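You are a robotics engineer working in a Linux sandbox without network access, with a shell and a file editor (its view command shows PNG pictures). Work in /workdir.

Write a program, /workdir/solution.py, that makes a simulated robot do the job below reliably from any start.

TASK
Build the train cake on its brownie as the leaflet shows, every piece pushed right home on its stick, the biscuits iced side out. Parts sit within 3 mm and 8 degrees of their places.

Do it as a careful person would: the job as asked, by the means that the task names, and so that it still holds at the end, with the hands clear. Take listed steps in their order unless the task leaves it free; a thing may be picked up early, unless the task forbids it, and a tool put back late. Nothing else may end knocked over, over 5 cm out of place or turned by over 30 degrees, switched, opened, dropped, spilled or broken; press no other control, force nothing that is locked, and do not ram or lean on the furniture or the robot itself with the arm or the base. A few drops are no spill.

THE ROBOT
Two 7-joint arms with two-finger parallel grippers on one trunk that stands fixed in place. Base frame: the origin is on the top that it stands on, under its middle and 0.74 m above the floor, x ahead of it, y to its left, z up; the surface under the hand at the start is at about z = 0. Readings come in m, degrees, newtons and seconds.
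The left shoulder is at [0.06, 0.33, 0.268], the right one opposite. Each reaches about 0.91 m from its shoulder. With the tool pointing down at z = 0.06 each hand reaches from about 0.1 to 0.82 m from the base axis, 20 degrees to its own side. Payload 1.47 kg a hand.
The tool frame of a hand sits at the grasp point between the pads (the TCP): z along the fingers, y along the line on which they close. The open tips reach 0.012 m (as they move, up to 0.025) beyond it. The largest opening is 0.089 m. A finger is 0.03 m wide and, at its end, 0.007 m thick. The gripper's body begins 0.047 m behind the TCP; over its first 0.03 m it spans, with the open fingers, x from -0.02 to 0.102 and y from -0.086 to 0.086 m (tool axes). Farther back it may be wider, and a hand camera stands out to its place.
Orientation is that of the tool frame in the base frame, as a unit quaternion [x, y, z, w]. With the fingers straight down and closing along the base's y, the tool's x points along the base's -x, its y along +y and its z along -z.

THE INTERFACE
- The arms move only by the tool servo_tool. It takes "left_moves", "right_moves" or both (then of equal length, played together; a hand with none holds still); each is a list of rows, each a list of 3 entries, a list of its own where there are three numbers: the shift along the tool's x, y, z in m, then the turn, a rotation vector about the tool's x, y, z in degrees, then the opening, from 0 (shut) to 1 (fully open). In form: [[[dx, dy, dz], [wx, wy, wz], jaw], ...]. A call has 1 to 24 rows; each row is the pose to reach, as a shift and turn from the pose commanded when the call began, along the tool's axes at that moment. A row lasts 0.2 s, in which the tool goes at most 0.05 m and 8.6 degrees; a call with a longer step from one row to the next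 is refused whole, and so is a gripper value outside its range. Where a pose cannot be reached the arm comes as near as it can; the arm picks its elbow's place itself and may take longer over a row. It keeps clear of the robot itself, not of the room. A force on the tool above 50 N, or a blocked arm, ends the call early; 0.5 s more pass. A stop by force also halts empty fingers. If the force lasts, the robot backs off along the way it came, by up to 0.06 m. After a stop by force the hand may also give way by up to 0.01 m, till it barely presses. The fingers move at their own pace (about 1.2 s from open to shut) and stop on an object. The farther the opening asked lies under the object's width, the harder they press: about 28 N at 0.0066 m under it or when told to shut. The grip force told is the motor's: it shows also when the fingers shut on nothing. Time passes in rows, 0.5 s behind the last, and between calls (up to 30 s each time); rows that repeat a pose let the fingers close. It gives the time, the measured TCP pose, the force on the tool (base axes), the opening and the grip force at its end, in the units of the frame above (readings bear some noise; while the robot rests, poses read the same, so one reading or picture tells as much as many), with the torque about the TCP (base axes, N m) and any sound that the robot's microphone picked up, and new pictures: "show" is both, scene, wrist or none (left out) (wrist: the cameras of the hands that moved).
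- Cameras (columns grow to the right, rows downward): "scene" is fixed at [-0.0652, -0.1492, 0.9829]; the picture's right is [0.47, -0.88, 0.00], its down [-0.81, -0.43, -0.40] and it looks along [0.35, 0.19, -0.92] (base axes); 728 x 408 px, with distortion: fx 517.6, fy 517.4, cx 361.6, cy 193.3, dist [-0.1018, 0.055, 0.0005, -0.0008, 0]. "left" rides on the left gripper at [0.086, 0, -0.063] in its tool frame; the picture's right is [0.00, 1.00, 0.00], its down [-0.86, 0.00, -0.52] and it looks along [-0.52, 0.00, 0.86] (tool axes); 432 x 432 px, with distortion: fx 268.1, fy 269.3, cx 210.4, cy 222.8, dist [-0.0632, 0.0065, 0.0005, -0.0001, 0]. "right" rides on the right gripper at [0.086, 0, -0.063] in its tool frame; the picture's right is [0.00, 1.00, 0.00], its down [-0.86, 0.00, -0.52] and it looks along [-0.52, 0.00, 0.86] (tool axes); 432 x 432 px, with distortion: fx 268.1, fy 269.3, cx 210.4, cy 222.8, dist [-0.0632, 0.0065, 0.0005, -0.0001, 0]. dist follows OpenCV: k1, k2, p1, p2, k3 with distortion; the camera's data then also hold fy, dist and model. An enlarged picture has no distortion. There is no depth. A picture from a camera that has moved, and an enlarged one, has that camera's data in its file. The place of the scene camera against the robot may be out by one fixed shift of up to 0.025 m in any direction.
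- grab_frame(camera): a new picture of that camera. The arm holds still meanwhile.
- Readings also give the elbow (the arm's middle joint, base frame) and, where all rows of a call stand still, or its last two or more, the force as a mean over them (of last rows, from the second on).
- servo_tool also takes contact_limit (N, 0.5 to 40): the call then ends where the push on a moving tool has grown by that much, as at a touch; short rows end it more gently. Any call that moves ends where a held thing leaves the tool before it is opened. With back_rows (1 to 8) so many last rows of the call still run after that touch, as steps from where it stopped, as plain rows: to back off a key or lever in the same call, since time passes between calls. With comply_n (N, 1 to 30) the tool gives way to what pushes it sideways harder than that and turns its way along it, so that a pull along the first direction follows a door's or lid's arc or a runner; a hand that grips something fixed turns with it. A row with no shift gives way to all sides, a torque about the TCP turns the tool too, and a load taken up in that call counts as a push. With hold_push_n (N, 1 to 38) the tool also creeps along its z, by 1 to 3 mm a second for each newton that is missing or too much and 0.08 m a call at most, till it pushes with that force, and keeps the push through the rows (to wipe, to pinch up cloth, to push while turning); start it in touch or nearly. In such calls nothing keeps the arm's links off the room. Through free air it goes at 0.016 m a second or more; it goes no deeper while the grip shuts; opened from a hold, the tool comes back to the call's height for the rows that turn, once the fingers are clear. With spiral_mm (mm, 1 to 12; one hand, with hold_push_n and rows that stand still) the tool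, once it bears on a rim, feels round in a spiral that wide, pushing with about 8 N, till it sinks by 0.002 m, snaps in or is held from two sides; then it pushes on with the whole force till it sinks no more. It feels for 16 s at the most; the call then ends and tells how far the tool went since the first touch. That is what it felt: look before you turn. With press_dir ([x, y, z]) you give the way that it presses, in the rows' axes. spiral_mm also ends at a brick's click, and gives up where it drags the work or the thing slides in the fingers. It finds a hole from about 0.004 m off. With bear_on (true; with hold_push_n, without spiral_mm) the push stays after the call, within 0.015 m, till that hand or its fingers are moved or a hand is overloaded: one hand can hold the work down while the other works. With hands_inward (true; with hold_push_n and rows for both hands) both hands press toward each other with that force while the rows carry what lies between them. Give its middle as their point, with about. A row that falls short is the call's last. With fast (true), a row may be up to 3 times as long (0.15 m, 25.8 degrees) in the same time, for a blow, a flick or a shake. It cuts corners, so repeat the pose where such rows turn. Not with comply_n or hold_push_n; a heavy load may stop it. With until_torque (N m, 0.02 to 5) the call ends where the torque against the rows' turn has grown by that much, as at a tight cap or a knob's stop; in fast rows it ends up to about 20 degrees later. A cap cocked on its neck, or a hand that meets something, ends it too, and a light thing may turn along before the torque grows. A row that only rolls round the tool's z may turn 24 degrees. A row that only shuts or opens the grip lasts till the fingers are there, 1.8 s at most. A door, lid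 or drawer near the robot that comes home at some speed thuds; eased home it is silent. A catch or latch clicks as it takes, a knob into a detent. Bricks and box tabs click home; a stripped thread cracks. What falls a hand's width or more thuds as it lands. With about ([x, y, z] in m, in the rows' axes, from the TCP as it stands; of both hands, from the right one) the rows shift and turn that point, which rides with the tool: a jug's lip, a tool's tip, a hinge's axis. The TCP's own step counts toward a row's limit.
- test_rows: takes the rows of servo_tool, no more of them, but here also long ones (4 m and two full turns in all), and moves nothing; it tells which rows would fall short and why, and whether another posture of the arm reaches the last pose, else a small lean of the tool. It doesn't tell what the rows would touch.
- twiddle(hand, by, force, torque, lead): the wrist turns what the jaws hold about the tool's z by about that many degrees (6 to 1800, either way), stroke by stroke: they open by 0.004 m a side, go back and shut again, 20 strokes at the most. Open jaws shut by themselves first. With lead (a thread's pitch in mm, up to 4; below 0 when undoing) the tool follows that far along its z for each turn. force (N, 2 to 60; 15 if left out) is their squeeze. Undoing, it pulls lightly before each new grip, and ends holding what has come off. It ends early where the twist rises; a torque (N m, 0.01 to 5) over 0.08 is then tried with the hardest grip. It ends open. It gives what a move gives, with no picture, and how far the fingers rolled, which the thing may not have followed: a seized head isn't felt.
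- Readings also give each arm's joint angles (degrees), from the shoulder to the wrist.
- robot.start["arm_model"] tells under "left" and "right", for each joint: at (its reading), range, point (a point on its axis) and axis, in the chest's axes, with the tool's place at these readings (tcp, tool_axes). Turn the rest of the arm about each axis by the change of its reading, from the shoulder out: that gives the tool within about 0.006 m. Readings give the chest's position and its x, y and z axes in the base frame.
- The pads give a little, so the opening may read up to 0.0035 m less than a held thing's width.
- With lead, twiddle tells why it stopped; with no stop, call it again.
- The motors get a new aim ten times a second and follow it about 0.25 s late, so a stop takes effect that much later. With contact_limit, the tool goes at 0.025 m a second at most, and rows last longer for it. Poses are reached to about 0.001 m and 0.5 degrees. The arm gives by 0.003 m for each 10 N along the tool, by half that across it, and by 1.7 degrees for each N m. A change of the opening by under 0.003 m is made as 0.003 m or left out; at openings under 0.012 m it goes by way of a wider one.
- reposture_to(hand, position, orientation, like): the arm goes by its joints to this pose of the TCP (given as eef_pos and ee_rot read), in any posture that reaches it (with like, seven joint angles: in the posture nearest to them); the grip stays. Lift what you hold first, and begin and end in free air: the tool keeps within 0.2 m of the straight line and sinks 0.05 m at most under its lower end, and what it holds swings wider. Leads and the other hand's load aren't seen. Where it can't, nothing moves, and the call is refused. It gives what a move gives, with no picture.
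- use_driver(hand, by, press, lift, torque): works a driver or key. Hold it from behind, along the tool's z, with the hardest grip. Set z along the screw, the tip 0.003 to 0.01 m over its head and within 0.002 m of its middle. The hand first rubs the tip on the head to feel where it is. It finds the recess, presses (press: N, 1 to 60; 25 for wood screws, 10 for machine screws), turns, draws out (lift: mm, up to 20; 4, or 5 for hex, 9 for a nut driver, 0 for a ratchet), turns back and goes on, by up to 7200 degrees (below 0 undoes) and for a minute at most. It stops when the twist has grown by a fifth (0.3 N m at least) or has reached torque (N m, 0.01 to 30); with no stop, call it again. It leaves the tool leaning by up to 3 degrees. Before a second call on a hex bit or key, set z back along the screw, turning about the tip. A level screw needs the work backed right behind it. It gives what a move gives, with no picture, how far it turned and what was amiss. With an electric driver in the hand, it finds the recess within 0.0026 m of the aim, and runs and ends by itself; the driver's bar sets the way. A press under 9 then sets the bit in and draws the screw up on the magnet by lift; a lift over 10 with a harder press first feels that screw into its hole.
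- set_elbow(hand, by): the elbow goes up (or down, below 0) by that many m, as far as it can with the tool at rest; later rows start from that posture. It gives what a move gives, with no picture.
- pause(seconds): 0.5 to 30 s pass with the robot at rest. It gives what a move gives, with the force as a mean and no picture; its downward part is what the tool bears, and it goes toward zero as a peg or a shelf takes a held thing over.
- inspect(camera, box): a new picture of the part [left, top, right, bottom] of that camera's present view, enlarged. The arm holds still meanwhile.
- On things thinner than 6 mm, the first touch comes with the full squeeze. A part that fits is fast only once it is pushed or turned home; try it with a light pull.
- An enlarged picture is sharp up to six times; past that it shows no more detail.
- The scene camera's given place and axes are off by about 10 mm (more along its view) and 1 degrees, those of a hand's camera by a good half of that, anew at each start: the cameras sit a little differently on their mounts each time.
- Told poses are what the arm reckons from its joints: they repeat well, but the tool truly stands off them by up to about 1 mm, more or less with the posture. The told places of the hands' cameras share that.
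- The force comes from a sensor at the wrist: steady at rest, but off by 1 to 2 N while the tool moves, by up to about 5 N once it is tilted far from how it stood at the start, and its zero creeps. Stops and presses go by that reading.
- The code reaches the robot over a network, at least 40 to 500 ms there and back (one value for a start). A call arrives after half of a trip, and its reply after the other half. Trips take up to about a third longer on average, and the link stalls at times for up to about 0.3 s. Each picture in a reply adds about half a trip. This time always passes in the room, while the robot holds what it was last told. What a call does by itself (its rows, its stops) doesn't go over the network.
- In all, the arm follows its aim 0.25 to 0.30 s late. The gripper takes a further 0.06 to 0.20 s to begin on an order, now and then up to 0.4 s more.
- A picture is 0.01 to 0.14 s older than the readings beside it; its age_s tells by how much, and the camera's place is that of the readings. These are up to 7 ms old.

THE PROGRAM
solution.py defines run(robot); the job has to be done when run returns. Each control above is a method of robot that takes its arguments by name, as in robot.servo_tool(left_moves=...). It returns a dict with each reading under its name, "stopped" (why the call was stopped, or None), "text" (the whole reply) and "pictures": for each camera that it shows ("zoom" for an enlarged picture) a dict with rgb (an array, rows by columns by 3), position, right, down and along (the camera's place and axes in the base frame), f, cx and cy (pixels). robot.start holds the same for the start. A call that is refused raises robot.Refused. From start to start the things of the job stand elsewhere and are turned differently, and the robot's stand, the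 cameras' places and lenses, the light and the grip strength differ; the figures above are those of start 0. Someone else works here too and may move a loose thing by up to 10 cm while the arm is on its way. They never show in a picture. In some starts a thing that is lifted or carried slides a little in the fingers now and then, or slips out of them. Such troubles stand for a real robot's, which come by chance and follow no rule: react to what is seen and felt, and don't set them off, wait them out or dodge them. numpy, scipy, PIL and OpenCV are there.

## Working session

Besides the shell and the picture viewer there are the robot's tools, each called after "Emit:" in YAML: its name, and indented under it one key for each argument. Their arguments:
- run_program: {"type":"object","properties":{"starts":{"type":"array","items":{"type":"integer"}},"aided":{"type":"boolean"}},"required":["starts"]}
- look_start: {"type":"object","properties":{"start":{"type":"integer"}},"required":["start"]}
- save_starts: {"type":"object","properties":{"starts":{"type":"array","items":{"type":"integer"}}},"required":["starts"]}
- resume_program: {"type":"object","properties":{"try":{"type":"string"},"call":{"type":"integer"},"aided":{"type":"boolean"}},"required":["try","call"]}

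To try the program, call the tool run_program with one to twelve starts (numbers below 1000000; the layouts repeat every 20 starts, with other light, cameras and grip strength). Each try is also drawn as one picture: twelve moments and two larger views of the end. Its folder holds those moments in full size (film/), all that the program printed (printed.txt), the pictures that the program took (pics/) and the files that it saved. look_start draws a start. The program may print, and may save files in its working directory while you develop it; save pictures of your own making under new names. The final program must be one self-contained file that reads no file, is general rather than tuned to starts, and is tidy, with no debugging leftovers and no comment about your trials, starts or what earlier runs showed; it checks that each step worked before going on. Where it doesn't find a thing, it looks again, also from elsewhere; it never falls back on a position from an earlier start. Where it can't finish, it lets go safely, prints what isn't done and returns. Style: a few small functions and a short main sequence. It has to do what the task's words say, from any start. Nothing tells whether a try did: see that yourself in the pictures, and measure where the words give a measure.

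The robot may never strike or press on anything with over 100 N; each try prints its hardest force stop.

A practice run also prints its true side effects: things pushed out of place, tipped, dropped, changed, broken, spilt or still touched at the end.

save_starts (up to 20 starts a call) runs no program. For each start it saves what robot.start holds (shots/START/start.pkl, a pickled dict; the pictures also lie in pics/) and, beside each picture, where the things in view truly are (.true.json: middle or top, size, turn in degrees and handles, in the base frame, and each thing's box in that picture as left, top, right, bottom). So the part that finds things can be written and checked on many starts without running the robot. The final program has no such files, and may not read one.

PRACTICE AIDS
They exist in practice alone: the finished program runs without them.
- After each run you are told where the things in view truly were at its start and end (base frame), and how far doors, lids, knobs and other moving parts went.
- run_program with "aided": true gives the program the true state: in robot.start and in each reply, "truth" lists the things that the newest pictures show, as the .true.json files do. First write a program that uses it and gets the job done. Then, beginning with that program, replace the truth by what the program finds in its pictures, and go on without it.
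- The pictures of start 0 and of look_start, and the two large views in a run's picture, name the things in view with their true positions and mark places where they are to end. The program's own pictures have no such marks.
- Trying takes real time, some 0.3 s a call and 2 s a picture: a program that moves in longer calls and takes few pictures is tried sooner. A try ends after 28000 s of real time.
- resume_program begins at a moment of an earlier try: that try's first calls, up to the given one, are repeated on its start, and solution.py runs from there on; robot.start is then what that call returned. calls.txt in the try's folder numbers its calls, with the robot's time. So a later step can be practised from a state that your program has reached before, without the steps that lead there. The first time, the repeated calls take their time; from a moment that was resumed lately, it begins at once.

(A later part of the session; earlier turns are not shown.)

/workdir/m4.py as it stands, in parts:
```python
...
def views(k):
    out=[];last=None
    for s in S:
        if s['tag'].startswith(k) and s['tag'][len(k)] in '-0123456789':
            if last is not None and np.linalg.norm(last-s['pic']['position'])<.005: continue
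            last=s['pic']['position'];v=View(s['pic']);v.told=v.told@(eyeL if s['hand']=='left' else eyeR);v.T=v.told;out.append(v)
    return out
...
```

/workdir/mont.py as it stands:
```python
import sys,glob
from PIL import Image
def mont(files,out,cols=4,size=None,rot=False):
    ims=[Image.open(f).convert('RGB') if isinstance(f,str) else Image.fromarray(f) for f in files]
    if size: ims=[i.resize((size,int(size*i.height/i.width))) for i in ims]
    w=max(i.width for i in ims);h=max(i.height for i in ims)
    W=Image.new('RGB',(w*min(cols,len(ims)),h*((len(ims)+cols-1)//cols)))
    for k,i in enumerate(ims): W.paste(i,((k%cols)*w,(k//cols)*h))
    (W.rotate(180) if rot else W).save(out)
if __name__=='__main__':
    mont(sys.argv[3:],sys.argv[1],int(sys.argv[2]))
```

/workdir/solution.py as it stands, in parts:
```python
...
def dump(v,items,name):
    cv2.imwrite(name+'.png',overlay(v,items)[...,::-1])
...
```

Emit:
resume_program:
  try: "014_start0"
  call: 113

```text
start 0: the program ran to its end; ended at 251 s after 38 calls; force stops 0; side effects: none; picture: runs/016_start0/film.png
truly, at the start (base frame, m): brownie chassis middle [0.253, 0.019, 0.069], turned -89.0 degrees; small biscuit wheel middle [0.208, 0.186, 0.037], turned -94.0 degrees; large biscuit wheel middle [0.214, 0.27, 0.043], turned -94.0 degrees; ring sweet middle [0.219, 0.35, 0.035], turned -94.0 degrees; small biscuit wheel middle [0.195, -0.133, 0.037], turned -92.0 degrees; large biscuit wheel middle [0.192, -0.218, 0.043], turned -92.0 degrees; ring sweet middle [0.189, -0.298, 0.035], turned -92.0 degrees; swiss roll boiler middle [0.277, 0.355, 0.033], turned -10.0 degrees; chocolate biscuit middle [0.264, -0.301, 0.04], turned -92.0 degrees; cake cab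 middle [0.313, -0.115, 0.042], turned 125.0 degrees; chocolate roof middle [0.377, -0.226, 0.019], turned 58.0 degrees; wafer funnel middle [0.26, 0.228, 0.019], turned 11.0 degrees; gumdrop dome middle [0.375, -0.309, 0.028], turned 13.0 degrees; train cake leaflet middle [0.539, -0.007, 0.133], turned -90.0 degrees; second train cake board middle [0.272, -0.221, 0.016], turned -92.0 degrees; first train cake board middle [0.293, 0.265, 0.016], turned -94.0 degrees
truly, at the end (base frame, m): brownie chassis middle [0.253, 0.019, 0.069], turned -89.0 degrees; small biscuit wheel middle [0.208, 0.186, 0.037], turned -94.0 degrees; large biscuit wheel middle [0.214, 0.27, 0.043], turned -94.0 degrees; ring sweet middle [0.219, 0.35, 0.035], turned -94.0 degrees; small biscuit wheel middle [0.205, 0.061, 0.036], turned -179.0 degrees; large biscuit wheel middle [0.192, -0.218, 0.043], turned -92.0 degrees; ring sweet middle [0.189, -0.298, 0.035], turned -92.0 degrees; swiss roll boiler middle [0.219, 0.018, 0.081], turned -89.0 degrees; chocolate biscuit middle [0.264, -0.301, 0.04], turned -92.0 degrees; cake cab middle [0.313, 0.019, 0.09], turned 92.0 degrees; chocolate roof middle [0.377, -0.226, 0.019], turned 58.0 degrees; wafer funnel middle [0.26, 0.228, 0.019], turned 11.0 degrees; gumdrop dome middle [0.375, -0.309, 0.028], turned 13.0 degrees; train cake leaflet middle [0.539, -0.007, 0.133], turned -90.0 degrees; second train cake board middle [0.272, -0.221, 0.016], turned -92.0 degrees; first train cake board middle [0.293, 0.265, 0.016], turned -94.0 degrees
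grip 0.0580 t201.7 p [ 311.4 -114.8   66. ] F [-0.2 -0.3  0.2] M [ 0.01 -0.03  0.01] w 58.0 g 0.2 
grip 0.0549 t204.8 p [ 311.5 -114.8   65.9] F [0.3 0.  0. ] M [-0.03 -0.05  0.  ] w 55.599999999999994 g 1.1 
grip 0.0518 t207.5 p [ 311.5 -114.8   66.1] F [-0.1  0.3  0.9] M [-0.01 -0.01  0.  ] w 51.2 g 1.9 
lift t212.0 p [ 311.5 -115.2  215.9] F [ 0.   0.1 -1.2] M [-0.01  0.    0.  ] w 51.2 g 2.1 
out 88 t216.3 p [310.8  19.3 202.1] F [-0.4 -0.1 -0.9] M [ 0.01 -0.05  0.  ] w 50.8 g 1.5 
out 84 t217.8 p [311.   19.4 197.9] F [-0.1 -0.1 -1. ] M [ 0.01 -0.01  0.  ] w 50.8 g 2.2 
out 82 t219.3 p [310.9  19.5 196.6] F [-0.2  0.  -1.1] M [-0.01 -0.02  0.01] w 52.0 g 3.8 
out 80 t221.3 p [311.   19.4 194.2] F [-0.3  0.   0.8] M [0.   0.   0.01] w 53.6 g 8.1 
out 78 t223.0 p [311.1  19.3 192.8] F [0.1 0.2 1.5] M [-0.05 -0.05  0.02] w 54.0 g 8.7 
out 76 t224.5 p [310.7  19.2 191.1] F [-0.2 -0.3  2. ] M [-0.03 -0.03  0.01] w 54.0 g 8.8 
out 74 t226.5 p [311.1  19.3 188.9] F [-0.4 -0.8  2.4] M [0.04 0.   0.03] w 54.0 g 8.6 
out 70 t228.0 p [311.1  19.2 185.4] F [ 0.  -0.6  2.4] M [-0.01 -0.03  0.03] w 54.0 g 9.3 
out 65 t229.7 p [311.2  19.2 180. ] F [ 0.2 -0.1  3.4] M [-0.05 -0.04  0.03] w 54.0 g 8.5 
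out 60 t231.2 p [311.4  19.3 174.7] F [ 0.1 -0.5  3.8] M [-0.08  0.03  0.  ] w 54.0 g 9.4 
out 50 t232.7 p [311.   19.2 165.8] F [ 0.3 -0.2  3.9] M [-0.05 -0.04 -0.01] w 54.0 g 8.4 
out 40 t234.2 p [311.2  19.1 154.5] F [0.8 1.5 1.3] M [ 0.08 -0.04 -0.01] w 54.0 g 8.0 
out 30 t235.8 p [311.4  18.8 145.9] F [1.7 0.4 3.1] M [-0.03 -0.02 -0.04] w 54.0 g 9.5 
out 20 t237.3 p [311.   19.1 135.4] F [2.2 1.1 2.4] M [ 0.01 -0.03  0.01] w 54.0 g 8.8 
out 10 t239.3 p [310.9  19.3 125.4] F [ 1.1 -0.3  2.1] M [ 0.02 -0.08  0.  ] w 54.0 g 9.0 
out 6 t240.9 p [310.9  19.  120.9] F [1.3 0.3 2.1] M [-0.04  0.   -0.03] w 54.0 g 9.2 
out 4 t242.4 p [310.9  19.  119. ] F [-0.2 -1.1  4.6] M [-0.11 -0.06 -0.04] w 54.0 g 8.7 
out 2 t243.9 p [311.1  19.1 117.1] F [ 0.9 -2.4  3.4] M [-0.1  -0.05 -0.02] w 54.0 g 9.2 
out 0 t245.4 p [311.   19.3 115.3] F [ 1.  -0.2  1.3] M [ 0.02 -0.01  0.01] w 54.0 g 8.5 
out -2 t246.9 p [311.1  19.2 113.4] F [ 0.  -1.   2.2] M [-0.09 -0.05 -0.03] w 54.0 g 9.2
```

```bash
cd /workdir
mkdir -p src && cat > src/a_geometry.py <<'EOF'
"""Builds the train cake: finds each piece with the hand cameras, pushes it home on its stick and checks it."""
import itertools

import cv2
import numpy as np
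from scipy.spatial.transform import Rotation

MM = 0.001
EX, EY, EZ = np.eye(3)


# ---------------------------------------------------------------- poses and solids

def unit(v):
    return v / np.maximum(np.linalg.norm(v, axis=-1, keepdims=True), 1e-12)


def across(axis):
    """Two unit vectors square to an axis and to each other."""
    u = unit(np.cross(axis, EZ if abs(axis[2]) < 0.9 else EX))
    return u, np.cross(axis, u)


def pose(position, axes=np.eye(3)):
    T = np.eye(4)
    T[:3, :3], T[:3, 3] = axes, position
    return T


def shift(*mm):
    return pose(np.ravel(mm) * MM)


def turn(axis, degrees):
    return pose(0, Rotation.from_rotvec(axis * np.radians(degrees)).as_matrix())


def apply(T, points):
    return points @ T[:3, :3].T + T[:3, 3]


def rotvec(axes):
    return Rotation.from_matrix(axes).as_rotvec()


def apart(A, B):
    """How far two poses lie apart, in m and degrees."""
    cosine = (np.trace(A[:3, :3].T @ B[:3, :3]) - 1) / 2
    return np.linalg.norm(A[:3, 3] - B[:3, 3]), np.degrees(np.arccos(np.clip(cosine, -1, 1)))


def spaced(length, step):
    """Fractions that spread points evenly along a length."""
    n = max(2, round(length / step))
    return (np.arange(n)[:, None] + 0.5) / n


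inv = np.linalg.inv


class Shape:
    """Painted boxes and cones, given in mm, with points along their edges."""

    def __init__(self, step):
        self.step, self.boxes, self.cones, self.edges = step * MM, [], [], []
        self.low, self.high = np.full(3, np.inf), np.full(3, -np.inf)

    def grow(self, low, high):
        self.low, self.high = np.minimum(self.low, low), np.maximum(self.high, high)
        self.centre, self.radius = (self.low + self.high) / 2, np.linalg.norm(self.high - self.low) / 2

    def box(self, a, b, paint):
        low, high = np.minimum(a, b) * MM, np.maximum(a, b) * MM
        self.boxes.append((low, high, paint))
        self.grow(low, high)
        size = high - low
        for axis in np.flatnonzero(size > 2.1 * MM):
            ends = [{0} if i == axis else {0, 1} if size[i] > 1.2 * MM else {0.5} for i in range(3)]
            t = spaced(size[axis], self.step)
            for corner in itertools.product(*ends):
                self.edges.append((low + (corner + t * np.eye(3)[axis]) * size, np.eye(3)[axis] + 0 * t))

    def lathe(self, origin, axis, profile, paint, rims=()):
        """A body of revolution from (height, radius) pairs; rims are the pairs that show as an edge."""
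        origin, profile = np.array(origin) * MM, np.array(profile) * MM
        for (h0, r0), (h1, r1) in zip(profile, profile[1:]):
            self.cones.append((origin + h0 * axis, axis, h1 - h0, r0, r1, paint))
        for h, r in profile:
            self.grow(origin + h * axis - r * (1 - abs(axis)), origin + h * axis + r * (1 - abs(axis)))
        u, v = across(axis)
        for h, r in profile[list(rims)]:
            t = 2 * np.pi * spaced(max(2 * np.pi * r, 10 * self.step), self.step)
            self.edges.append((origin + h * axis + r * (np.cos(t) * u + np.sin(t) * v), np.cos(t) * v - np.sin(t) * u))

    def outline(self, eye):
        """Points and directions of all edges and of the cones' silhouettes, as seen from eye."""
        edges = list(self.edges)
        for origin, axis, length, r0, r1, _ in self.cones:
            height = (eye - origin) @ axis
            out = eye - origin - height * axis
            c = (r0 + (r1 - r0) * height / length) / max(np.linalg.norm(out), 1e-9)
            if length > 1.4 * MM and abs(c) < 0.98:
                t = spaced(length, self.step)
                for sign in (1, -1):
                    side = c * unit(out) + sign * np.sqrt(1 - c * c) * np.cross(axis, unit(out))
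                    run = length * axis + (r1 - r0) * side
                    edges.append((origin + r0 * side + t * run, unit(run) + 0 * t))
        return [np.concatenate(part) for part in zip(*edges)]

    def cast(self, eye, rays):
        """For each ray from eye: how many of its lengths away it first meets the shape, and the paint there."""
        depth, paints = np.full(len(rays), np.inf), np.full(len(rays), '', 'U8')

        def meet(t, hit, paint):
            hit = hit & (t > 0) & (t < depth)
            depth[hit], paints[hit] = t[hit], paint

        with np.errstate(all='ignore'):
            for low, high, paint in self.boxes:
                a, b = (low - eye)[:, None] / rays.T, (high - eye)[:, None] / rays.T
                near, far = np.minimum(a, b), np.maximum(a, b)
                near = np.maximum(np.maximum(near[0], near[1]), near[2])
                meet(near, (near < far[0]) & (near < far[1]) & (near < far[2]), paint)
            squared = (rays * rays).sum(1)
            for origin, axis, length, r0, r1, paint in self.cones:
                eye_h, ray_h, slope = (eye - origin) @ axis, rays @ axis, (r1 - r0) / length
                out, eye_r = eye - origin - eye_h * axis, r0 + slope * eye_h
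                a, b, c = squared - ray_h ** 2, rays @ out, out @ out
                A, B = a - (slope * ray_h) ** 2, b - eye_r * slope * ray_h
                t = (-B - np.sqrt(B * B - A * (c - eye_r ** 2))) / A
                meet(t, abs(eye_h + t * ray_h - length / 2) <= length / 2, paint)
                for h, r in ((0, r0), (length, r1)):
                    t = (h - eye_h) / ray_h
                    meet(t, (a * t + 2 * b) * t + c <= r * r, paint)
        return depth, paints

    def distance(self, points):
        """How far points lie outside the shape (below 0: inside). Mere markings are left out."""
        def outside(*beyond):
            return np.sqrt(sum(np.maximum(b, 0) ** 2 for b in beyond)) + np.minimum(np.maximum.reduce(beyond), 0)

        found = [outside(*(abs(points - (low + high) / 2) - (high - low) / 2).T)
                 for low, high, _ in self.boxes if min(high - low) > 1.1 * MM]
        for origin, axis, length, r0, r1, _ in self.cones:
            if length > 1.1 * MM:
                h = (points - origin) @ axis
                r = np.sqrt(np.maximum(((points - origin) ** 2).sum(1) - h * h, 0))
                found.append(outside(abs(h - length / 2) - length / 2, r - np.interp(h, (0, length), (r0, r1))))
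        return np.minimum.reduce(found)


EOF
cat > src/b_things.py <<'EOF'
# ---------------------------------------------------------------- what the things look like

def add_stick(shape, foot, axis, length):
    shape.lathe(foot, axis, [(0, 3), (length - 4.2, 3), (length, 1.2)], 'white', [2])


def add_spot(shape, middle, axis, radius, paint='dark', height=0.05):
    shape.lathe(middle, axis, [(0, radius), (height, radius)], paint, [1])


def chassis_shape():
    """The brownie on its blue track; x points to the train's front, the origin lies on the table."""
    s = Shape(3)
    s.box([-119.2, -74.5, 0], [119.2, 74.5, 12], 'blue')
    for x in range(-105, 106, 30):
        s.box([x - 5, -66, 11.8], [x + 5, 66, 12.4], 'tan')
    s.box([-92.7, -32.9, 25], [84.6, 32.9, 55.6], 'brown')
    for side in (1, -1):
        for x, z in ((47, 36.4), (-57, 42.4)):
            s.lathe([x, side * 32.9, z], side * EY, [(0, 6.8), (4.8, 6.8)], 'white', [0, 1])
            add_stick(s, [x, side * 37.7, z], side * EY, 16.3)
        add_stick(s, [84.6, side * 21, 38.1], EX, 19.4)
        add_stick(s, [-60, side * 16, 55.6], EZ, 81.4)
        add_stick(s, [25 + side * 27, 0, 55.6], EZ, 22.4)
    return s


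def disc_shape(radius, half, paint, icing=None):
    """A biscuit or ring sweet; z points out of the iced side."""
    s = Shape(2)
    profile = [(-half, radius - 1.2), (1.2 - half, radius), (half - 1.2, radius), (half, radius - 1.2)]
    s.lathe([0, 0, 0], EZ, profile, paint, range(4))
    add_spot(s, [0, 0, -half], -EZ, 4.2, 'hole')
    if icing:
        add_spot(s, [0, 0, half], EZ, radius - (3.5 if icing == 'red' else 3), icing, 0.7)
        add_spot(s, [0, 0, half + 0.7], EZ, 4.55, 'hole')
    else:
        add_spot(s, [0, 0, half], EZ, 4.2, 'hole')
    return s


def boiler_shape():
    s = Shape(2.5)
    s.lathe([0, 0, 0], EX, [(-52, 27), (52, 27)], 'green', [0, 1])
    for x in (-46, 0, 46):
        s.lathe([x, 0, 0], EX, [(-2.1, 27.6), (2.1, 27.6)], 'yellow', [0, 1])
    for end in (1, -1):
        add_spot(s, [end * 52, 0, 0], end * EX, 22.4, 'tan', 0.3)
        add_spot(s, [end * 27, 0, 26.7], EZ, 3.35, height=0.35)
    add_stick(s, [52, 0, 2], EX, 16)
    return s


def cab_shape():
    s = Shape(2.5)
    s.box([-25.55, -27.75, 0], [25.55, 27.75, 67.6], 'red')
    for side in (1, -1):
        add_spot(s, [0, side * 16, 67.6], EZ, 3.7)
        for inset, proud, paint in ((0, 1, 'yellow'), (1.9, 1.05, 'glass')):
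            s.box([side * 25.55, inset - 18.8, 39.5 + inset], [side * (25.55 + proud), 18.8 - inset, 62.6 - inset], paint)
            s.box([inset - 16.9, side * 27.75, 36 + inset], [16.9 - inset, side * (27.75 + proud), 59 - inset], paint)
    return s


def roof_shape():
    s = Shape(2)
    s.box([-27.6, -34.7, 0], [27.6, 34.7, 9.2], 'brown')
    s.lathe([0, 0, 9.2], EZ, [(0, 6.4), (10.8, 6.4), (12.8, 4.9)], 'yellow', [0, 2])
    for side in (1, -1):
        add_spot(s, [0, side * 16, 9.2], EZ, 4)
        s.box([side * 21 - 1, -31, 9.2], [side * 21 + 1, 31, 10.2], 'white')
    return s


def gumdrop_shape():
    s = Shape(1.5)
    s.lathe([0, 0, 0], EZ, [(0, 11.35), (10.3, 10.95), (16.2, 8.5), (19, 6)], 'orange', [0, 3])
    add_stick(s, [0, 0, 0], -EZ, 20)
    return s


def funnel_shape():
    s = Shape(1.5)
    s.lathe([0, 0, 0], EZ, [(0, 9), (18, 9), (34, 16)], 'tan', [0])
    s.lathe([0, 0, 0], EZ, [(34, 16.1), (40.2, 16.1)], 'brown', [0, 1])
    s.cones.append((EZ * 40.2 * MM, EZ, 7 * MM, 12 * MM, 10 * MM, 'white'))
    add_stick(s, [0, 0, 0], -EZ, 20)
    return s


EOF
python3 - <<'EOF'
import pickle,numpy as np
for i in range(20):
    s=pickle.load(open(f'/workdir/shots/{i}/start.pkl','rb'))
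    print(i,s['left_eef_pos'],s['left_ee_rot'],s['right_eef_pos'],s['right_ee_rot'],s['arm_model']['left']['point'][0],s['chest position'])
EOF
```

```text
0 [0.4536, 0.0915, 0.2669] [0.001, 1.0, 0.0, 0.0] [0.3945, -0.2409, 0.272] [0.0, 1.0, 0.001, 0.0] [0.06, 0.33, 0.0] [0.0001, -0.0, 0.2679]
1 [0.4614, -0.0402, 0.2331] [0.0, 1.0, 0.0, 0.0] [0.3613, -0.4538, 0.3629] [0.0, 1.0, 0.0, 0.0] [0.06, 0.33, 0.0] [-0.0001, -0.0001, 0.268]
2 [0.39, 0.0377, 0.3303] [0.0, 1.0, 0.0, 0.001] [0.3406, -0.3137, 0.3405] [0.001, 1.0, 0.0, 0.0] [0.06, 0.33, 0.0] [-0.0, 0.0, 0.268]
3 [0.3739, 0.1147, 0.3291] [0.0, 1.0, 0.001, -0.002] [0.3459, -0.1845, 0.3535] [0.0, 1.0, 0.0, 0.0] [0.06, 0.33, 0.0] [0.0001, 0.0, 0.2682]
4 [0.4626, 0.0139, 0.2807] [0.0, 1.0, 0.0, 0.001] [0.3961, -0.3947, 0.2787] [0.001, 1.0, 0.0, -0.001] [0.06, 0.33, 0.0] [0.0001, 0.0001, 0.268]
5 [0.3876, 0.0538, 0.2909] [0.001, 1.0, -0.001, 0.0] [0.443, -0.3177, 0.2911] [0.0, 1.0, -0.001, 0.0] [0.06, 0.33, 0.0] [-0.0, -0.0002, 0.268]
6 [0.4271, 0.1775, 0.305] [0.0, 1.0, 0.0, 0.0] [0.3507, -0.1744, 0.3285] [0.0, 1.0, 0.0, 0.0] [0.06, 0.33, 0.0] [-0.0003, 0.0, 0.268]
7 [0.3767, 0.1069, 0.3492] [0.0, 1.0, 0.0, 0.0] [0.3539, -0.167, 0.3521] [0.0, 1.0, 0.0, -0.001] [0.06, 0.33, 0.0] [0.0, 0.0001, 0.2679]
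8 [0.4577, -0.0677, 0.2329] [0.0, 1.0, 0.0, 0.0] [0.441, -0.4648, 0.2831] [0.0, 1.0, 0.0, 0.0] [0.06, 0.33, 0.0] [0.0001, 0.0, 0.268]
9 [0.4387, 0.1466, 0.2564] [0.001, 1.0, 0.0, 0.0] [0.4031, -0.2274, 0.3244] [0.0, 1.0, -0.001, 0.0] [0.06, 0.33, 0.0] [0.0, -0.0002, 0.2679]
10 [0.4624, -0.0295, 0.2872] [-0.001, 1.0, 0.0, 0.001] [0.3705, -0.5277, 0.284] [0.0, 1.0, 0.0, 0.001] [0.06, 0.33, 0.0] [0.0001, -0.0, 0.2679]
11 [0.4054, 0.2235, 0.332] [0.001, 1.0, 0.0, 0.0] [0.3654, -0.1408, 0.3247] [0.0, 1.0, 0.0, 0.002] [0.06, 0.33, 0.0] [-0.0001, -0.0, 0.2678]
12 [0.4616, -0.0364, 0.2332] [0.0, 1.0, 0.0, 0.0] [0.1903, -0.7088, 0.2622] [0.0, 1.0, 0.0, 0.0] [0.06, 0.33, 0.0] [0.0, -0.0, 0.268]
13 [0.462, 0.0147, 0.3529] [0.001, 1.0, 0.001, 0.0] [0.3694, -0.2789, 0.3317] [0.0, 1.0, 0.0, 0.0] [0.06, 0.33, 0.0] [-0.0001, -0.0001, 0.2679]
14 [0.3807, 0.0911, 0.3098] [0.0, 1.0, 0.0, 0.0] [0.3678, -0.2812, 0.3471] [0.0, 1.0, 0.0, 0.0] [0.06, 0.33, 0.0] [0.0002, 0.0001, 0.2681]
15 [0.3938, 0.2437, 0.3023] [0.0, 1.0, 0.0, 0.0] [0.3727, -0.1216, 0.3409] [0.001, 1.0, 0.0, 0.0] [0.06, 0.33, 0.0] [-0.0001, 0.0001, 0.2681]
16 [0.3828, 0.0809, 0.2946] [0.0, 1.0, 0.001, 0.0] [0.504, -0.4317, 0.2889] [-0.001, 1.0, 0.0, -0.001] [0.06, 0.33, 0.0] [0.0001, 0.0, 0.2679]
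17 [0.4629, 0.0099, 0.347] [0.0, 1.0, 0.0, 0.0] [0.4132, -0.3382, 0.2792] [0.0, 1.0, 0.0, 0.0] [0.06, 0.33, 0.0] [-0.0001, -0.0001, 0.2681]
18 [0.4947, -0.0112, 0.2614] [0.0, 1.0, 0.0, 0.0] [0.3825, -0.5145, 0.3289] [0.0, 1.0, 0.0, 0.001] [0.06, 0.33, 0.0] [-0.0001, -0.0001, 0.268]
19 [0.3734, 0.1182, 0.3257] [0.0, 1.0, 0.0, 0.0] [0.3986, -0.235, 0.3219] [0.0, 1.0, 0.0, 0.0] [0.06, 0.33, 0.0] [0.0001, -0.0001, 0.2678]
```

```bash
cd /workdir && cat > src/d_arm.py <<'EOF'
# ---------------------------------------------------------------- the arms

class Trouble(Exception):
    """A step did not go as planned."""


def hand_pose(position, azimuth, tilt=0):
    """Fingers down, the camera on the side of the azimuth, the hand leaning toward it by tilt."""
    return pose(position) @ turn(EZ, azimuth) @ turn(EY, tilt) @ turn(EX, 180)


def between(A, B, step):
    """Poses on the straight way from A to B, close enough together to be rows."""
    distance, degrees = apart(A, B)
    n = int(max(distance / step, degrees / 8)) + 1
    spin = rotvec(A[:3, :3].T @ B[:3, :3])
    return [pose(A[:3, 3] + (B - A)[:3, 3] * t, A[:3, :3] @ Rotation.from_rotvec(spin * t).as_matrix())
            for t in np.arange(1, n + 1) / n]


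class Arm:
    def __init__(self, robot, side):
        self.robot, self.side, self.read = robot, side, robot.start
        self.column = np.array(robot.start['arm_model'][side]['point'][0]) * [1, 1, 0]
        self.sign = np.sign(self.column[1])
        self.aim, self.jaw = self.T, self.get('opening')
        self.lens = robot.start['pictures'][side]
        self.mount = inv(self.T) @ camera_pose(self.lens)
        self.eye, self.balance = np.eye(4), np.ones(3)

    def get(self, name):
        return np.array(self.read[f'{self.side}_{name}'])

    @property
    def T(self):
        return pose(self.get('eef_pos'), Rotation.from_quat(self.get('ee_rot')).as_matrix())

    def bearing(self, position):
        x, y, _ = position - self.column
        return turn(EZ, np.degrees(np.arctan2(y, x)))

    def wrist(self, T):
        """The tool's lean and roll as seen from the arm's column; the last joint ends at a half turn of roll."""
        axes = (self.bearing(T[:3, 3]).T @ T)[:3, :3]
        lean = unit(np.cross(-EZ, axes[:, 2])) * np.arccos(np.clip(-axes[2, 2], -1, 1))
        x, y, _ = Rotation.from_rotvec(-lean).apply(axes[:, 0])
        return np.append(lean, np.degrees(np.arctan2(y, x)))

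    def route(self, A, B, height):
        """Up from A, across at that height, keeping off the arm's own column, and down to B."""
        ends = np.array([np.r_[T[:2, 3] - self.column[:2], max(T[2, 3], height), self.wrist(T)] for T in (A, B)])
        nearest = min(0.3, *np.hypot(ends[:, 0], ends[:, 1]))
        way = []
        for q in np.linspace(*ends, 7):
            q[:2] *= max(1, nearest / np.hypot(*q[:2]))
            lean = pose(0, Rotation.from_rotvec(q[3:6]).as_matrix())
            way.append(pose(self.column + q[:3]) @ self.bearing(self.column + q[:3]) @ lean @ hand_pose(0, q[6]))
        return way + [B]

    def rows(self, way):
        steps = [inv(self.aim) @ T for T in way]
        return {f'{self.side}_moves': [[S[:3, 3].tolist(), np.degrees(rotvec(S[:3, :3])).tolist(),
                                        float(np.clip(self.jaw / FULL_OPENING, 0, 1))] for S in steps]}

    def reaches(self, way):
        return 'fall short' not in self.robot.test_rows(**self.rows(way))['text']

    def move(self, *way, step=0.04, **options):
        """Goes through the poses and comes to rest. Returns None, or why it ended early."""
        poses = [T for A, B in zip((self.aim,) + way, way) for T in between(A, B, step)] + [way[-1]] * 2
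        while poses:
            part, poses = poses[:24], poses[24:]
            self.read = self.robot.servo_tool(**self.rows(part), **options)
            self.aim = part[-1]
            distance, degrees = apart(self.T, self.aim)
            if self.read['stopped'] or distance > 0.01 or degrees > 5:
                self.aim = self.T
                return self.read['stopped'] or 'the arm fell short'
        return None

    def set_jaw(self, opening):
        self.jaw = min(opening, FULL_OPENING)
        self.read = self.robot.servo_tool(**self.rows([self.aim]))
        if self.read['stopped']:
            self.aim = self.T

    def rest(self):
        self.read = self.robot.pause(seconds=0.5)

    def viewpoint(self, target, azimuth, tilt, distance):
        """The tool pose that shows the target in the part of the picture which the fingers leave free."""
        T = hand_pose(0, azimuth, tilt)
        return pose(target - apply(T @ self.mount, unit(np.array([0, -0.23, 1])) * distance)) @ T


EOF
cat > dev_collect.py <<'EOF'
import pickle
FULL_OPENING=.0888
def camera_pose(picture):
    axes = np.array([picture['right'], picture['down'], picture['along']]).T
    return pose(picture['position'], Rotation.from_matrix(axes).as_matrix())
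SHOTS=[]
def snap(arm,tag,box=None):
    pic=arm.robot.grab_frame(camera=arm.side)['pictures'][arm.side] if box is None else arm.robot.inspect(camera=arm.side,box=box)['pictures']['zoom']
    SHOTS.append(dict(tag=tag,hand=arm.side,pic=pic,T=arm.T,w=float(arm.get('opening'))))
def go(arm,T,h=.25):
    why=arm.move(*arm.route(arm.aim,T,h))
    if why: print(arm.side,why,T[:3,3].round(3),arm.T[:3,3].round(3),arm.get('joint angles'))
def park(arm): go(arm,hand_pose(arm.column+[.15,arm.sign*.32,.3],arm.sign*60),.3)
def run(robot):
    arms=[Arm(robot,s) for s in('left','right')]
    park(arms[1])
    for arm in arms:
        s=arm.sign
        go(arm,arm.viewpoint(np.array([.29,0,0]),0,0,.40));snap(arm,'first')
        c=np.array([.29,-.015,.03])
        for az,tilt in((-100,0),(-45,-35),(10,15),(75,0)):
            go(arm,arm.viewpoint(c,s*az,tilt,.32));snap(arm,'cal')
        for x,y,az in((.26,.2,0),(.4,.27,-90),(.27,.36,0),(.40,.30,80)):
            go(arm,arm.viewpoint(np.array([x,s*y,0]),s*az,0,.35));snap(arm,'survey')
        park(arm)
    pickle.dump(SHOTS,open('shots.pkl','wb'))
EOF
cat src/a_geometry.py src/d_arm.py dev_collect.py > solution.py
```

```text
(no output)
```

Emit:
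run_program:
  starts: [0,3,6]

```text
start 0: the program ran to its end; ended at 108 s after 41 calls; force stops 0; side effects: none; picture: runs/017_start0/film.png
truly, at the start (base frame, m): brownie chassis middle [0.253, 0.019, 0.069], turned -89.0 degrees; small biscuit wheel middle [0.208, 0.186, 0.037], turned -94.0 degrees; large biscuit wheel middle [0.214, 0.27, 0.043], turned -94.0 degrees; ring sweet middle [0.219, 0.35, 0.035], turned -94.0 degrees; small biscuit wheel middle [0.195, -0.133, 0.037], turned -92.0 degrees; large biscuit wheel middle [0.192, -0.218, 0.043], turned -92.0 degrees; ring sweet middle [0.189, -0.298, 0.035], turned -92.0 degrees; swiss roll boiler middle [0.277, 0.355, 0.033], turned -10.0 degrees; chocolate biscuit middle [0.264, -0.301, 0.04], turned -92.0 degrees; cake cab middle [0.313, -0.115, 0.042], turned 125.0 degrees; chocolate roof middle [0.377, -0.226, 0.019], turned 58.0 degrees; wafer funnel middle [0.26, 0.228, 0.019], turned 11.0 degrees; gumdrop dome middle [0.375, -0.309, 0.028], turned 13.0 degrees; train cake leaflet middle [0.539, -0.007, 0.133], turned -90.0 degrees; second train cake board middle [0.272, -0.221, 0.016], turned -92.0 degrees; first train cake board middle [0.293, 0.265, 0.016], turned -94.0 degrees
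truly, at the end (base frame, m): brownie chassis middle [0.253, 0.019, 0.069], turned -89.0 degrees; small biscuit wheel middle [0.208, 0.186, 0.037], turned -94.0 degrees; large biscuit wheel middle [0.214, 0.27, 0.043], turned -94.0 degrees; ring sweet middle [0.219, 0.35, 0.035], turned -94.0 degrees; small biscuit wheel middle [0.195, -0.133, 0.037], turned -92.0 degrees; large biscuit wheel middle [0.192, -0.218, 0.043], turned -92.0 degrees; ring sweet middle [0.189, -0.298, 0.035], turned -92.0 degrees; swiss roll boiler middle [0.277, 0.355, 0.033], turned -10.0 degrees; chocolate biscuit middle [0.264, -0.301, 0.04], turned -92.0 degrees; cake cab middle [0.313, -0.115, 0.042], turned 125.0 degrees; chocolate roof middle [0.377, -0.226, 0.019], turned 58.0 degrees; wafer funnel middle [0.26, 0.228, 0.019], turned 11.0 degrees; gumdrop dome middle [0.375, -0.309, 0.028], turned 13.0 degrees

start 3: the program ran to its end; ended at 96 s after 41 calls; force stops 0; side effects: none; picture: runs/017_start3/film.png
truly, at the start (base frame, m): brownie chassis middle [0.235, 0.028, 0.069], turned 96.0 degrees; small biscuit wheel middle [0.245, 0.18, 0.037], turned -90.0 degrees; large biscuit wheel middle [0.245, 0.265, 0.043], turned -90.0 degrees; ring sweet middle [0.245, 0.345, 0.035], turned -90.0 degrees; small biscuit wheel middle [0.248, -0.15, 0.037], turned -85.0 degrees; large biscuit wheel middle [0.255, -0.235, 0.043], turned -85.0 degrees; ring sweet middle [0.261, -0.315, 0.035], turned -85.0 degrees; swiss roll boiler middle [0.34, 0.162, 0.033], turned -93.0 degrees; chocolate biscuit middle [0.336, -0.309, 0.04], turned -85.0 degrees; cake cab middle [0.339, -0.116, 0.042], turned 77.0 degrees; chocolate roof middle [0.354, -0.232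, 0.019], turned 24.0 degrees; wafer funnel middle [0.295, 0.304, 0.019], turned 40.0 degrees; gumdrop dome middle [0.432, -0.275, 0.028], turned -1.0 degrees; train cake leaflet middle [0.601, 0.039, 0.133], turned -92.0 degrees; second train cake board middle [0.335, -0.229, 0.016], turned -85.0 degrees; first train cake board middle [0.325, 0.265, 0.016], turned -90.0 degrees
truly, at the end (base frame, m): brownie chassis middle [0.235, 0.028, 0.069], turned 96.0 degrees; small biscuit wheel middle [0.245, 0.18, 0.037], turned -90.0 degrees; large biscuit wheel middle [0.245, 0.265, 0.043], turned -90.0 degrees; ring sweet middle [0.245, 0.345, 0.035], turned -90.0 degrees; small biscuit wheel middle [0.248, -0.15, 0.037], turned -85.0 degrees; large biscuit wheel middle [0.255, -0.235, 0.043], turned -85.0 degrees; ring sweet middle [0.261, -0.315, 0.035], turned -85.0 degrees; swiss roll boiler middle [0.34, 0.162, 0.033], turned -93.0 degrees; chocolate biscuit middle [0.336, -0.309, 0.04], turned -85.0 degrees; cake cab middle [0.339, -0.116, 0.042], turned 77.0 degrees; chocolate roof middle [0.354, -0.232, 0.019], turned 24.0 degrees; wafer funnel middle [0.295, 0.304, 0.019], turned 40.0 degrees; gumdrop dome middle [0.432, -0.275, 0.028], turned -1.0 degrees

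start 6: the program ran to its end; ended at 97 s after 41 calls; force stops 0; side effects: none; picture: runs/017_start6/film.png
truly, at the start (base frame, m): brownie chassis middle [0.253, 0.021, 0.069], turned -88.0 degrees; small biscuit wheel middle [0.194, 0.178, 0.037], turned -94.0 degrees; large biscuit wheel middle [0.2, 0.262, 0.043], turned -94.0 degrees; ring sweet middle [0.206, 0.342, 0.035], turned -94.0 degrees; small biscuit wheel middle [0.195, -0.13, 0.037], turned -90.0 degrees; large biscuit wheel middle [0.195, -0.215, 0.043], turned -90.0 degrees; ring sweet middle [0.195, -0.295, 0.035], turned -90.0 degrees; swiss roll boiler middle [0.382, 0.185, 0.033], turned -155.0 degrees; chocolate biscuit middle [0.27, -0.295, 0.04], turned -90.0 degrees; cake cab middle [0.285, -0.11, 0.042], turned 162.0 degrees; chocolate roof middle [0.371, -0.232, 0.019], turned 100.0 degrees; wafer funnel middle [0.409, 0.314, 0.017], turned -123.0 degrees; gumdrop dome middle [0.386, -0.112, 0.028], turned -11.0 degrees; train cake leaflet middle [0.547, 0.033, 0.133], turned -90.0 degrees; second train cake board middle [0.275, -0.215, 0.016], turned -90.0 degrees; first train cake board middle [0.28, 0.257, 0.016], turned -94.0 degrees
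truly, at the end (base frame, m): brownie chassis middle [0.253, 0.021, 0.069], turned -88.0 degrees; small biscuit wheel middle [0.194, 0.178, 0.037], turned -94.0 degrees; large biscuit wheel middle [0.2, 0.262, 0.043], turned -94.0 degrees; ring sweet middle [0.206, 0.342, 0.035], turned -94.0 degrees; small biscuit wheel middle [0.195, -0.13, 0.037], turned -90.0 degrees; large biscuit wheel middle [0.195, -0.215, 0.043], turned -90.0 degrees; ring sweet middle [0.195, -0.295, 0.035], turned -90.0 degrees; swiss roll boiler middle [0.382, 0.185, 0.033], turned -155.0 degrees; chocolate biscuit middle [0.27, -0.295, 0.04], turned -90.0 degrees; cake cab middle [0.285, -0.11, 0.042], turned 162.0 degrees; chocolate roof middle [0.371, -0.232, 0.019], turned 100.0 degrees; wafer funnel middle [0.409, 0.314, 0.017], turned -123.0 degrees; gumdrop dome middle [0.386, -0.112, 0.028], turned -11.0 degrees
```

```bash
cd /workdir && cat runs/017_start*/printed.txt; python3 - <<'EOF'
import pickle
from mont import mont
S=pickle.load(open('runs/017_start6/shots.pkl','rb'))
mont([s['pic']['rgb'] for s in S],'v/a.png',6,size=324)
EOF
```

```text
(no output)
```

View /workdir/v/a.png

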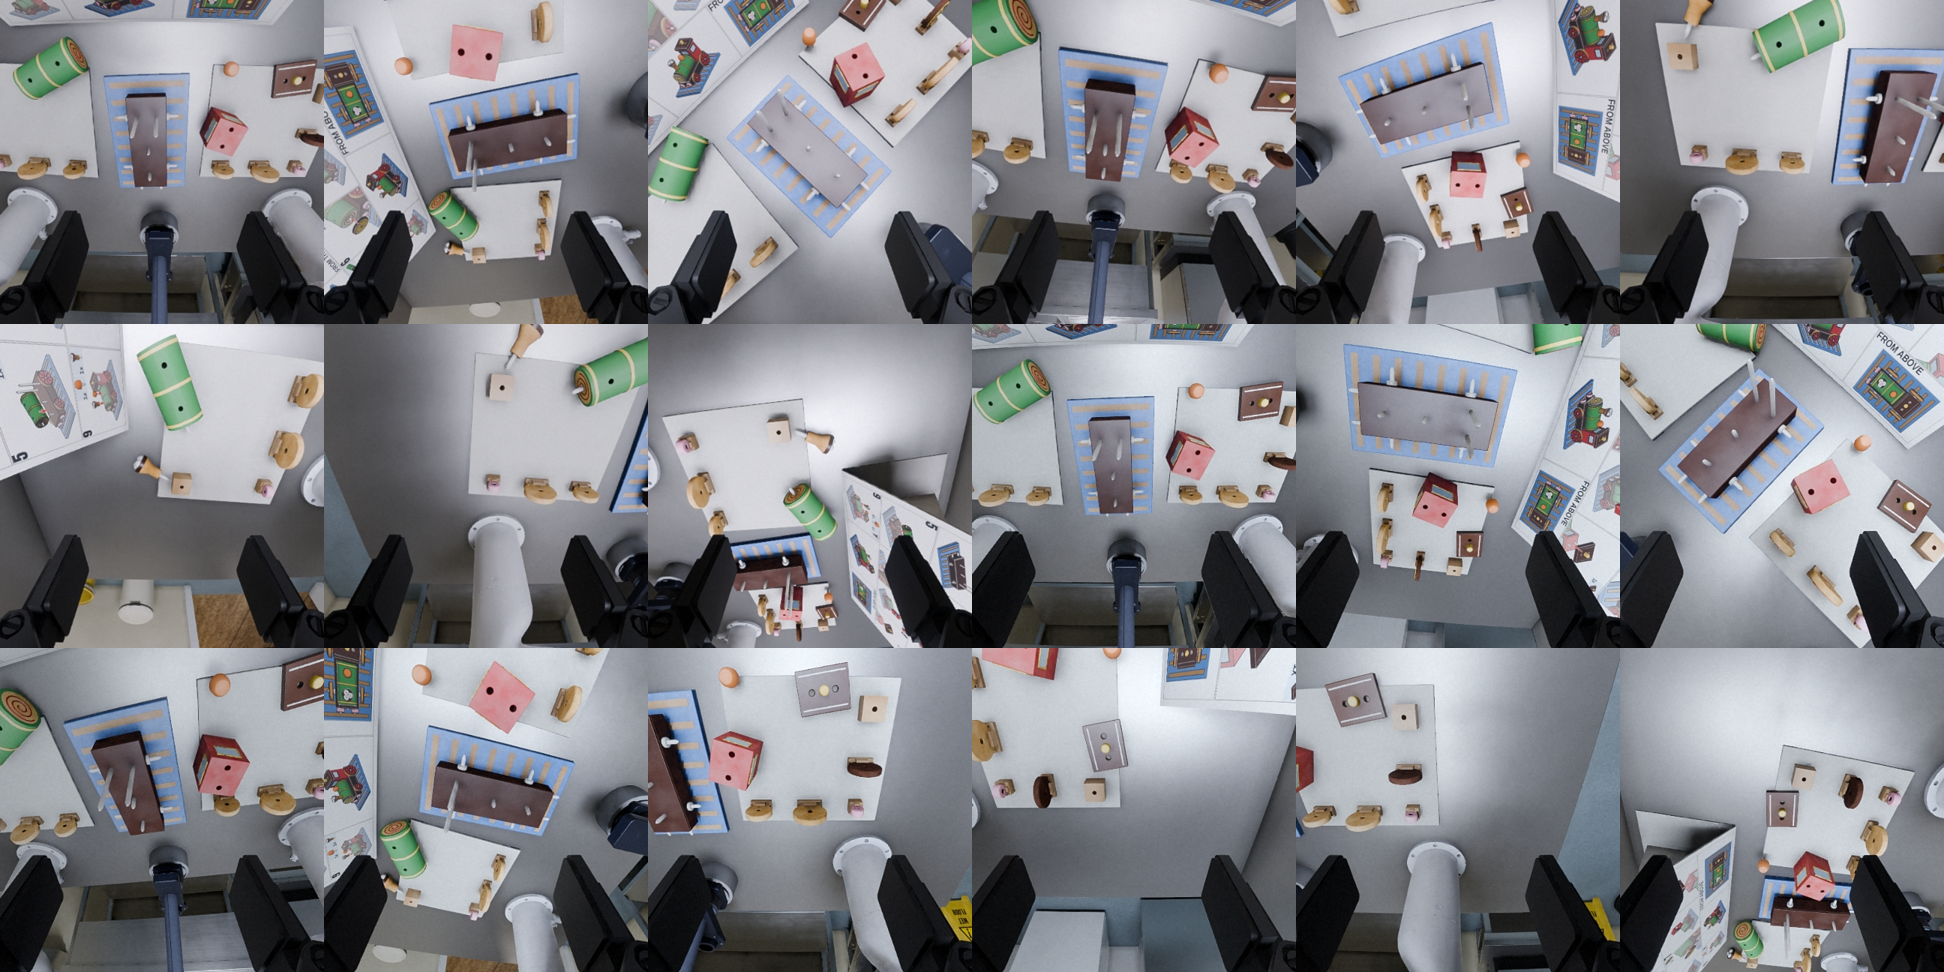

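```bash
cd /workdir && python3 - <<'EOF'
s=open('dev_collect.py').read()
s=s.replace("((.26,.2,0),(.4,.27,-90),(.27,.36,0),(.40,.30,80))","((.27,.19,0),(.38,.29,-90),(.33,.36,-15),(.36,.27,80))").replace("s*az,0,.35))","s*az,10,.37))")
s=s.replace("((-100,0),(-45,-35),(10,15),(75,0))","((-100,5),(-45,-35),(10,20),(75,5))")
open('dev_collect.py','w').write(s)
EOF
cat src/a_geometry.py src/d_arm.py dev_collect.py > solution.py
```

```text
(no output)
```

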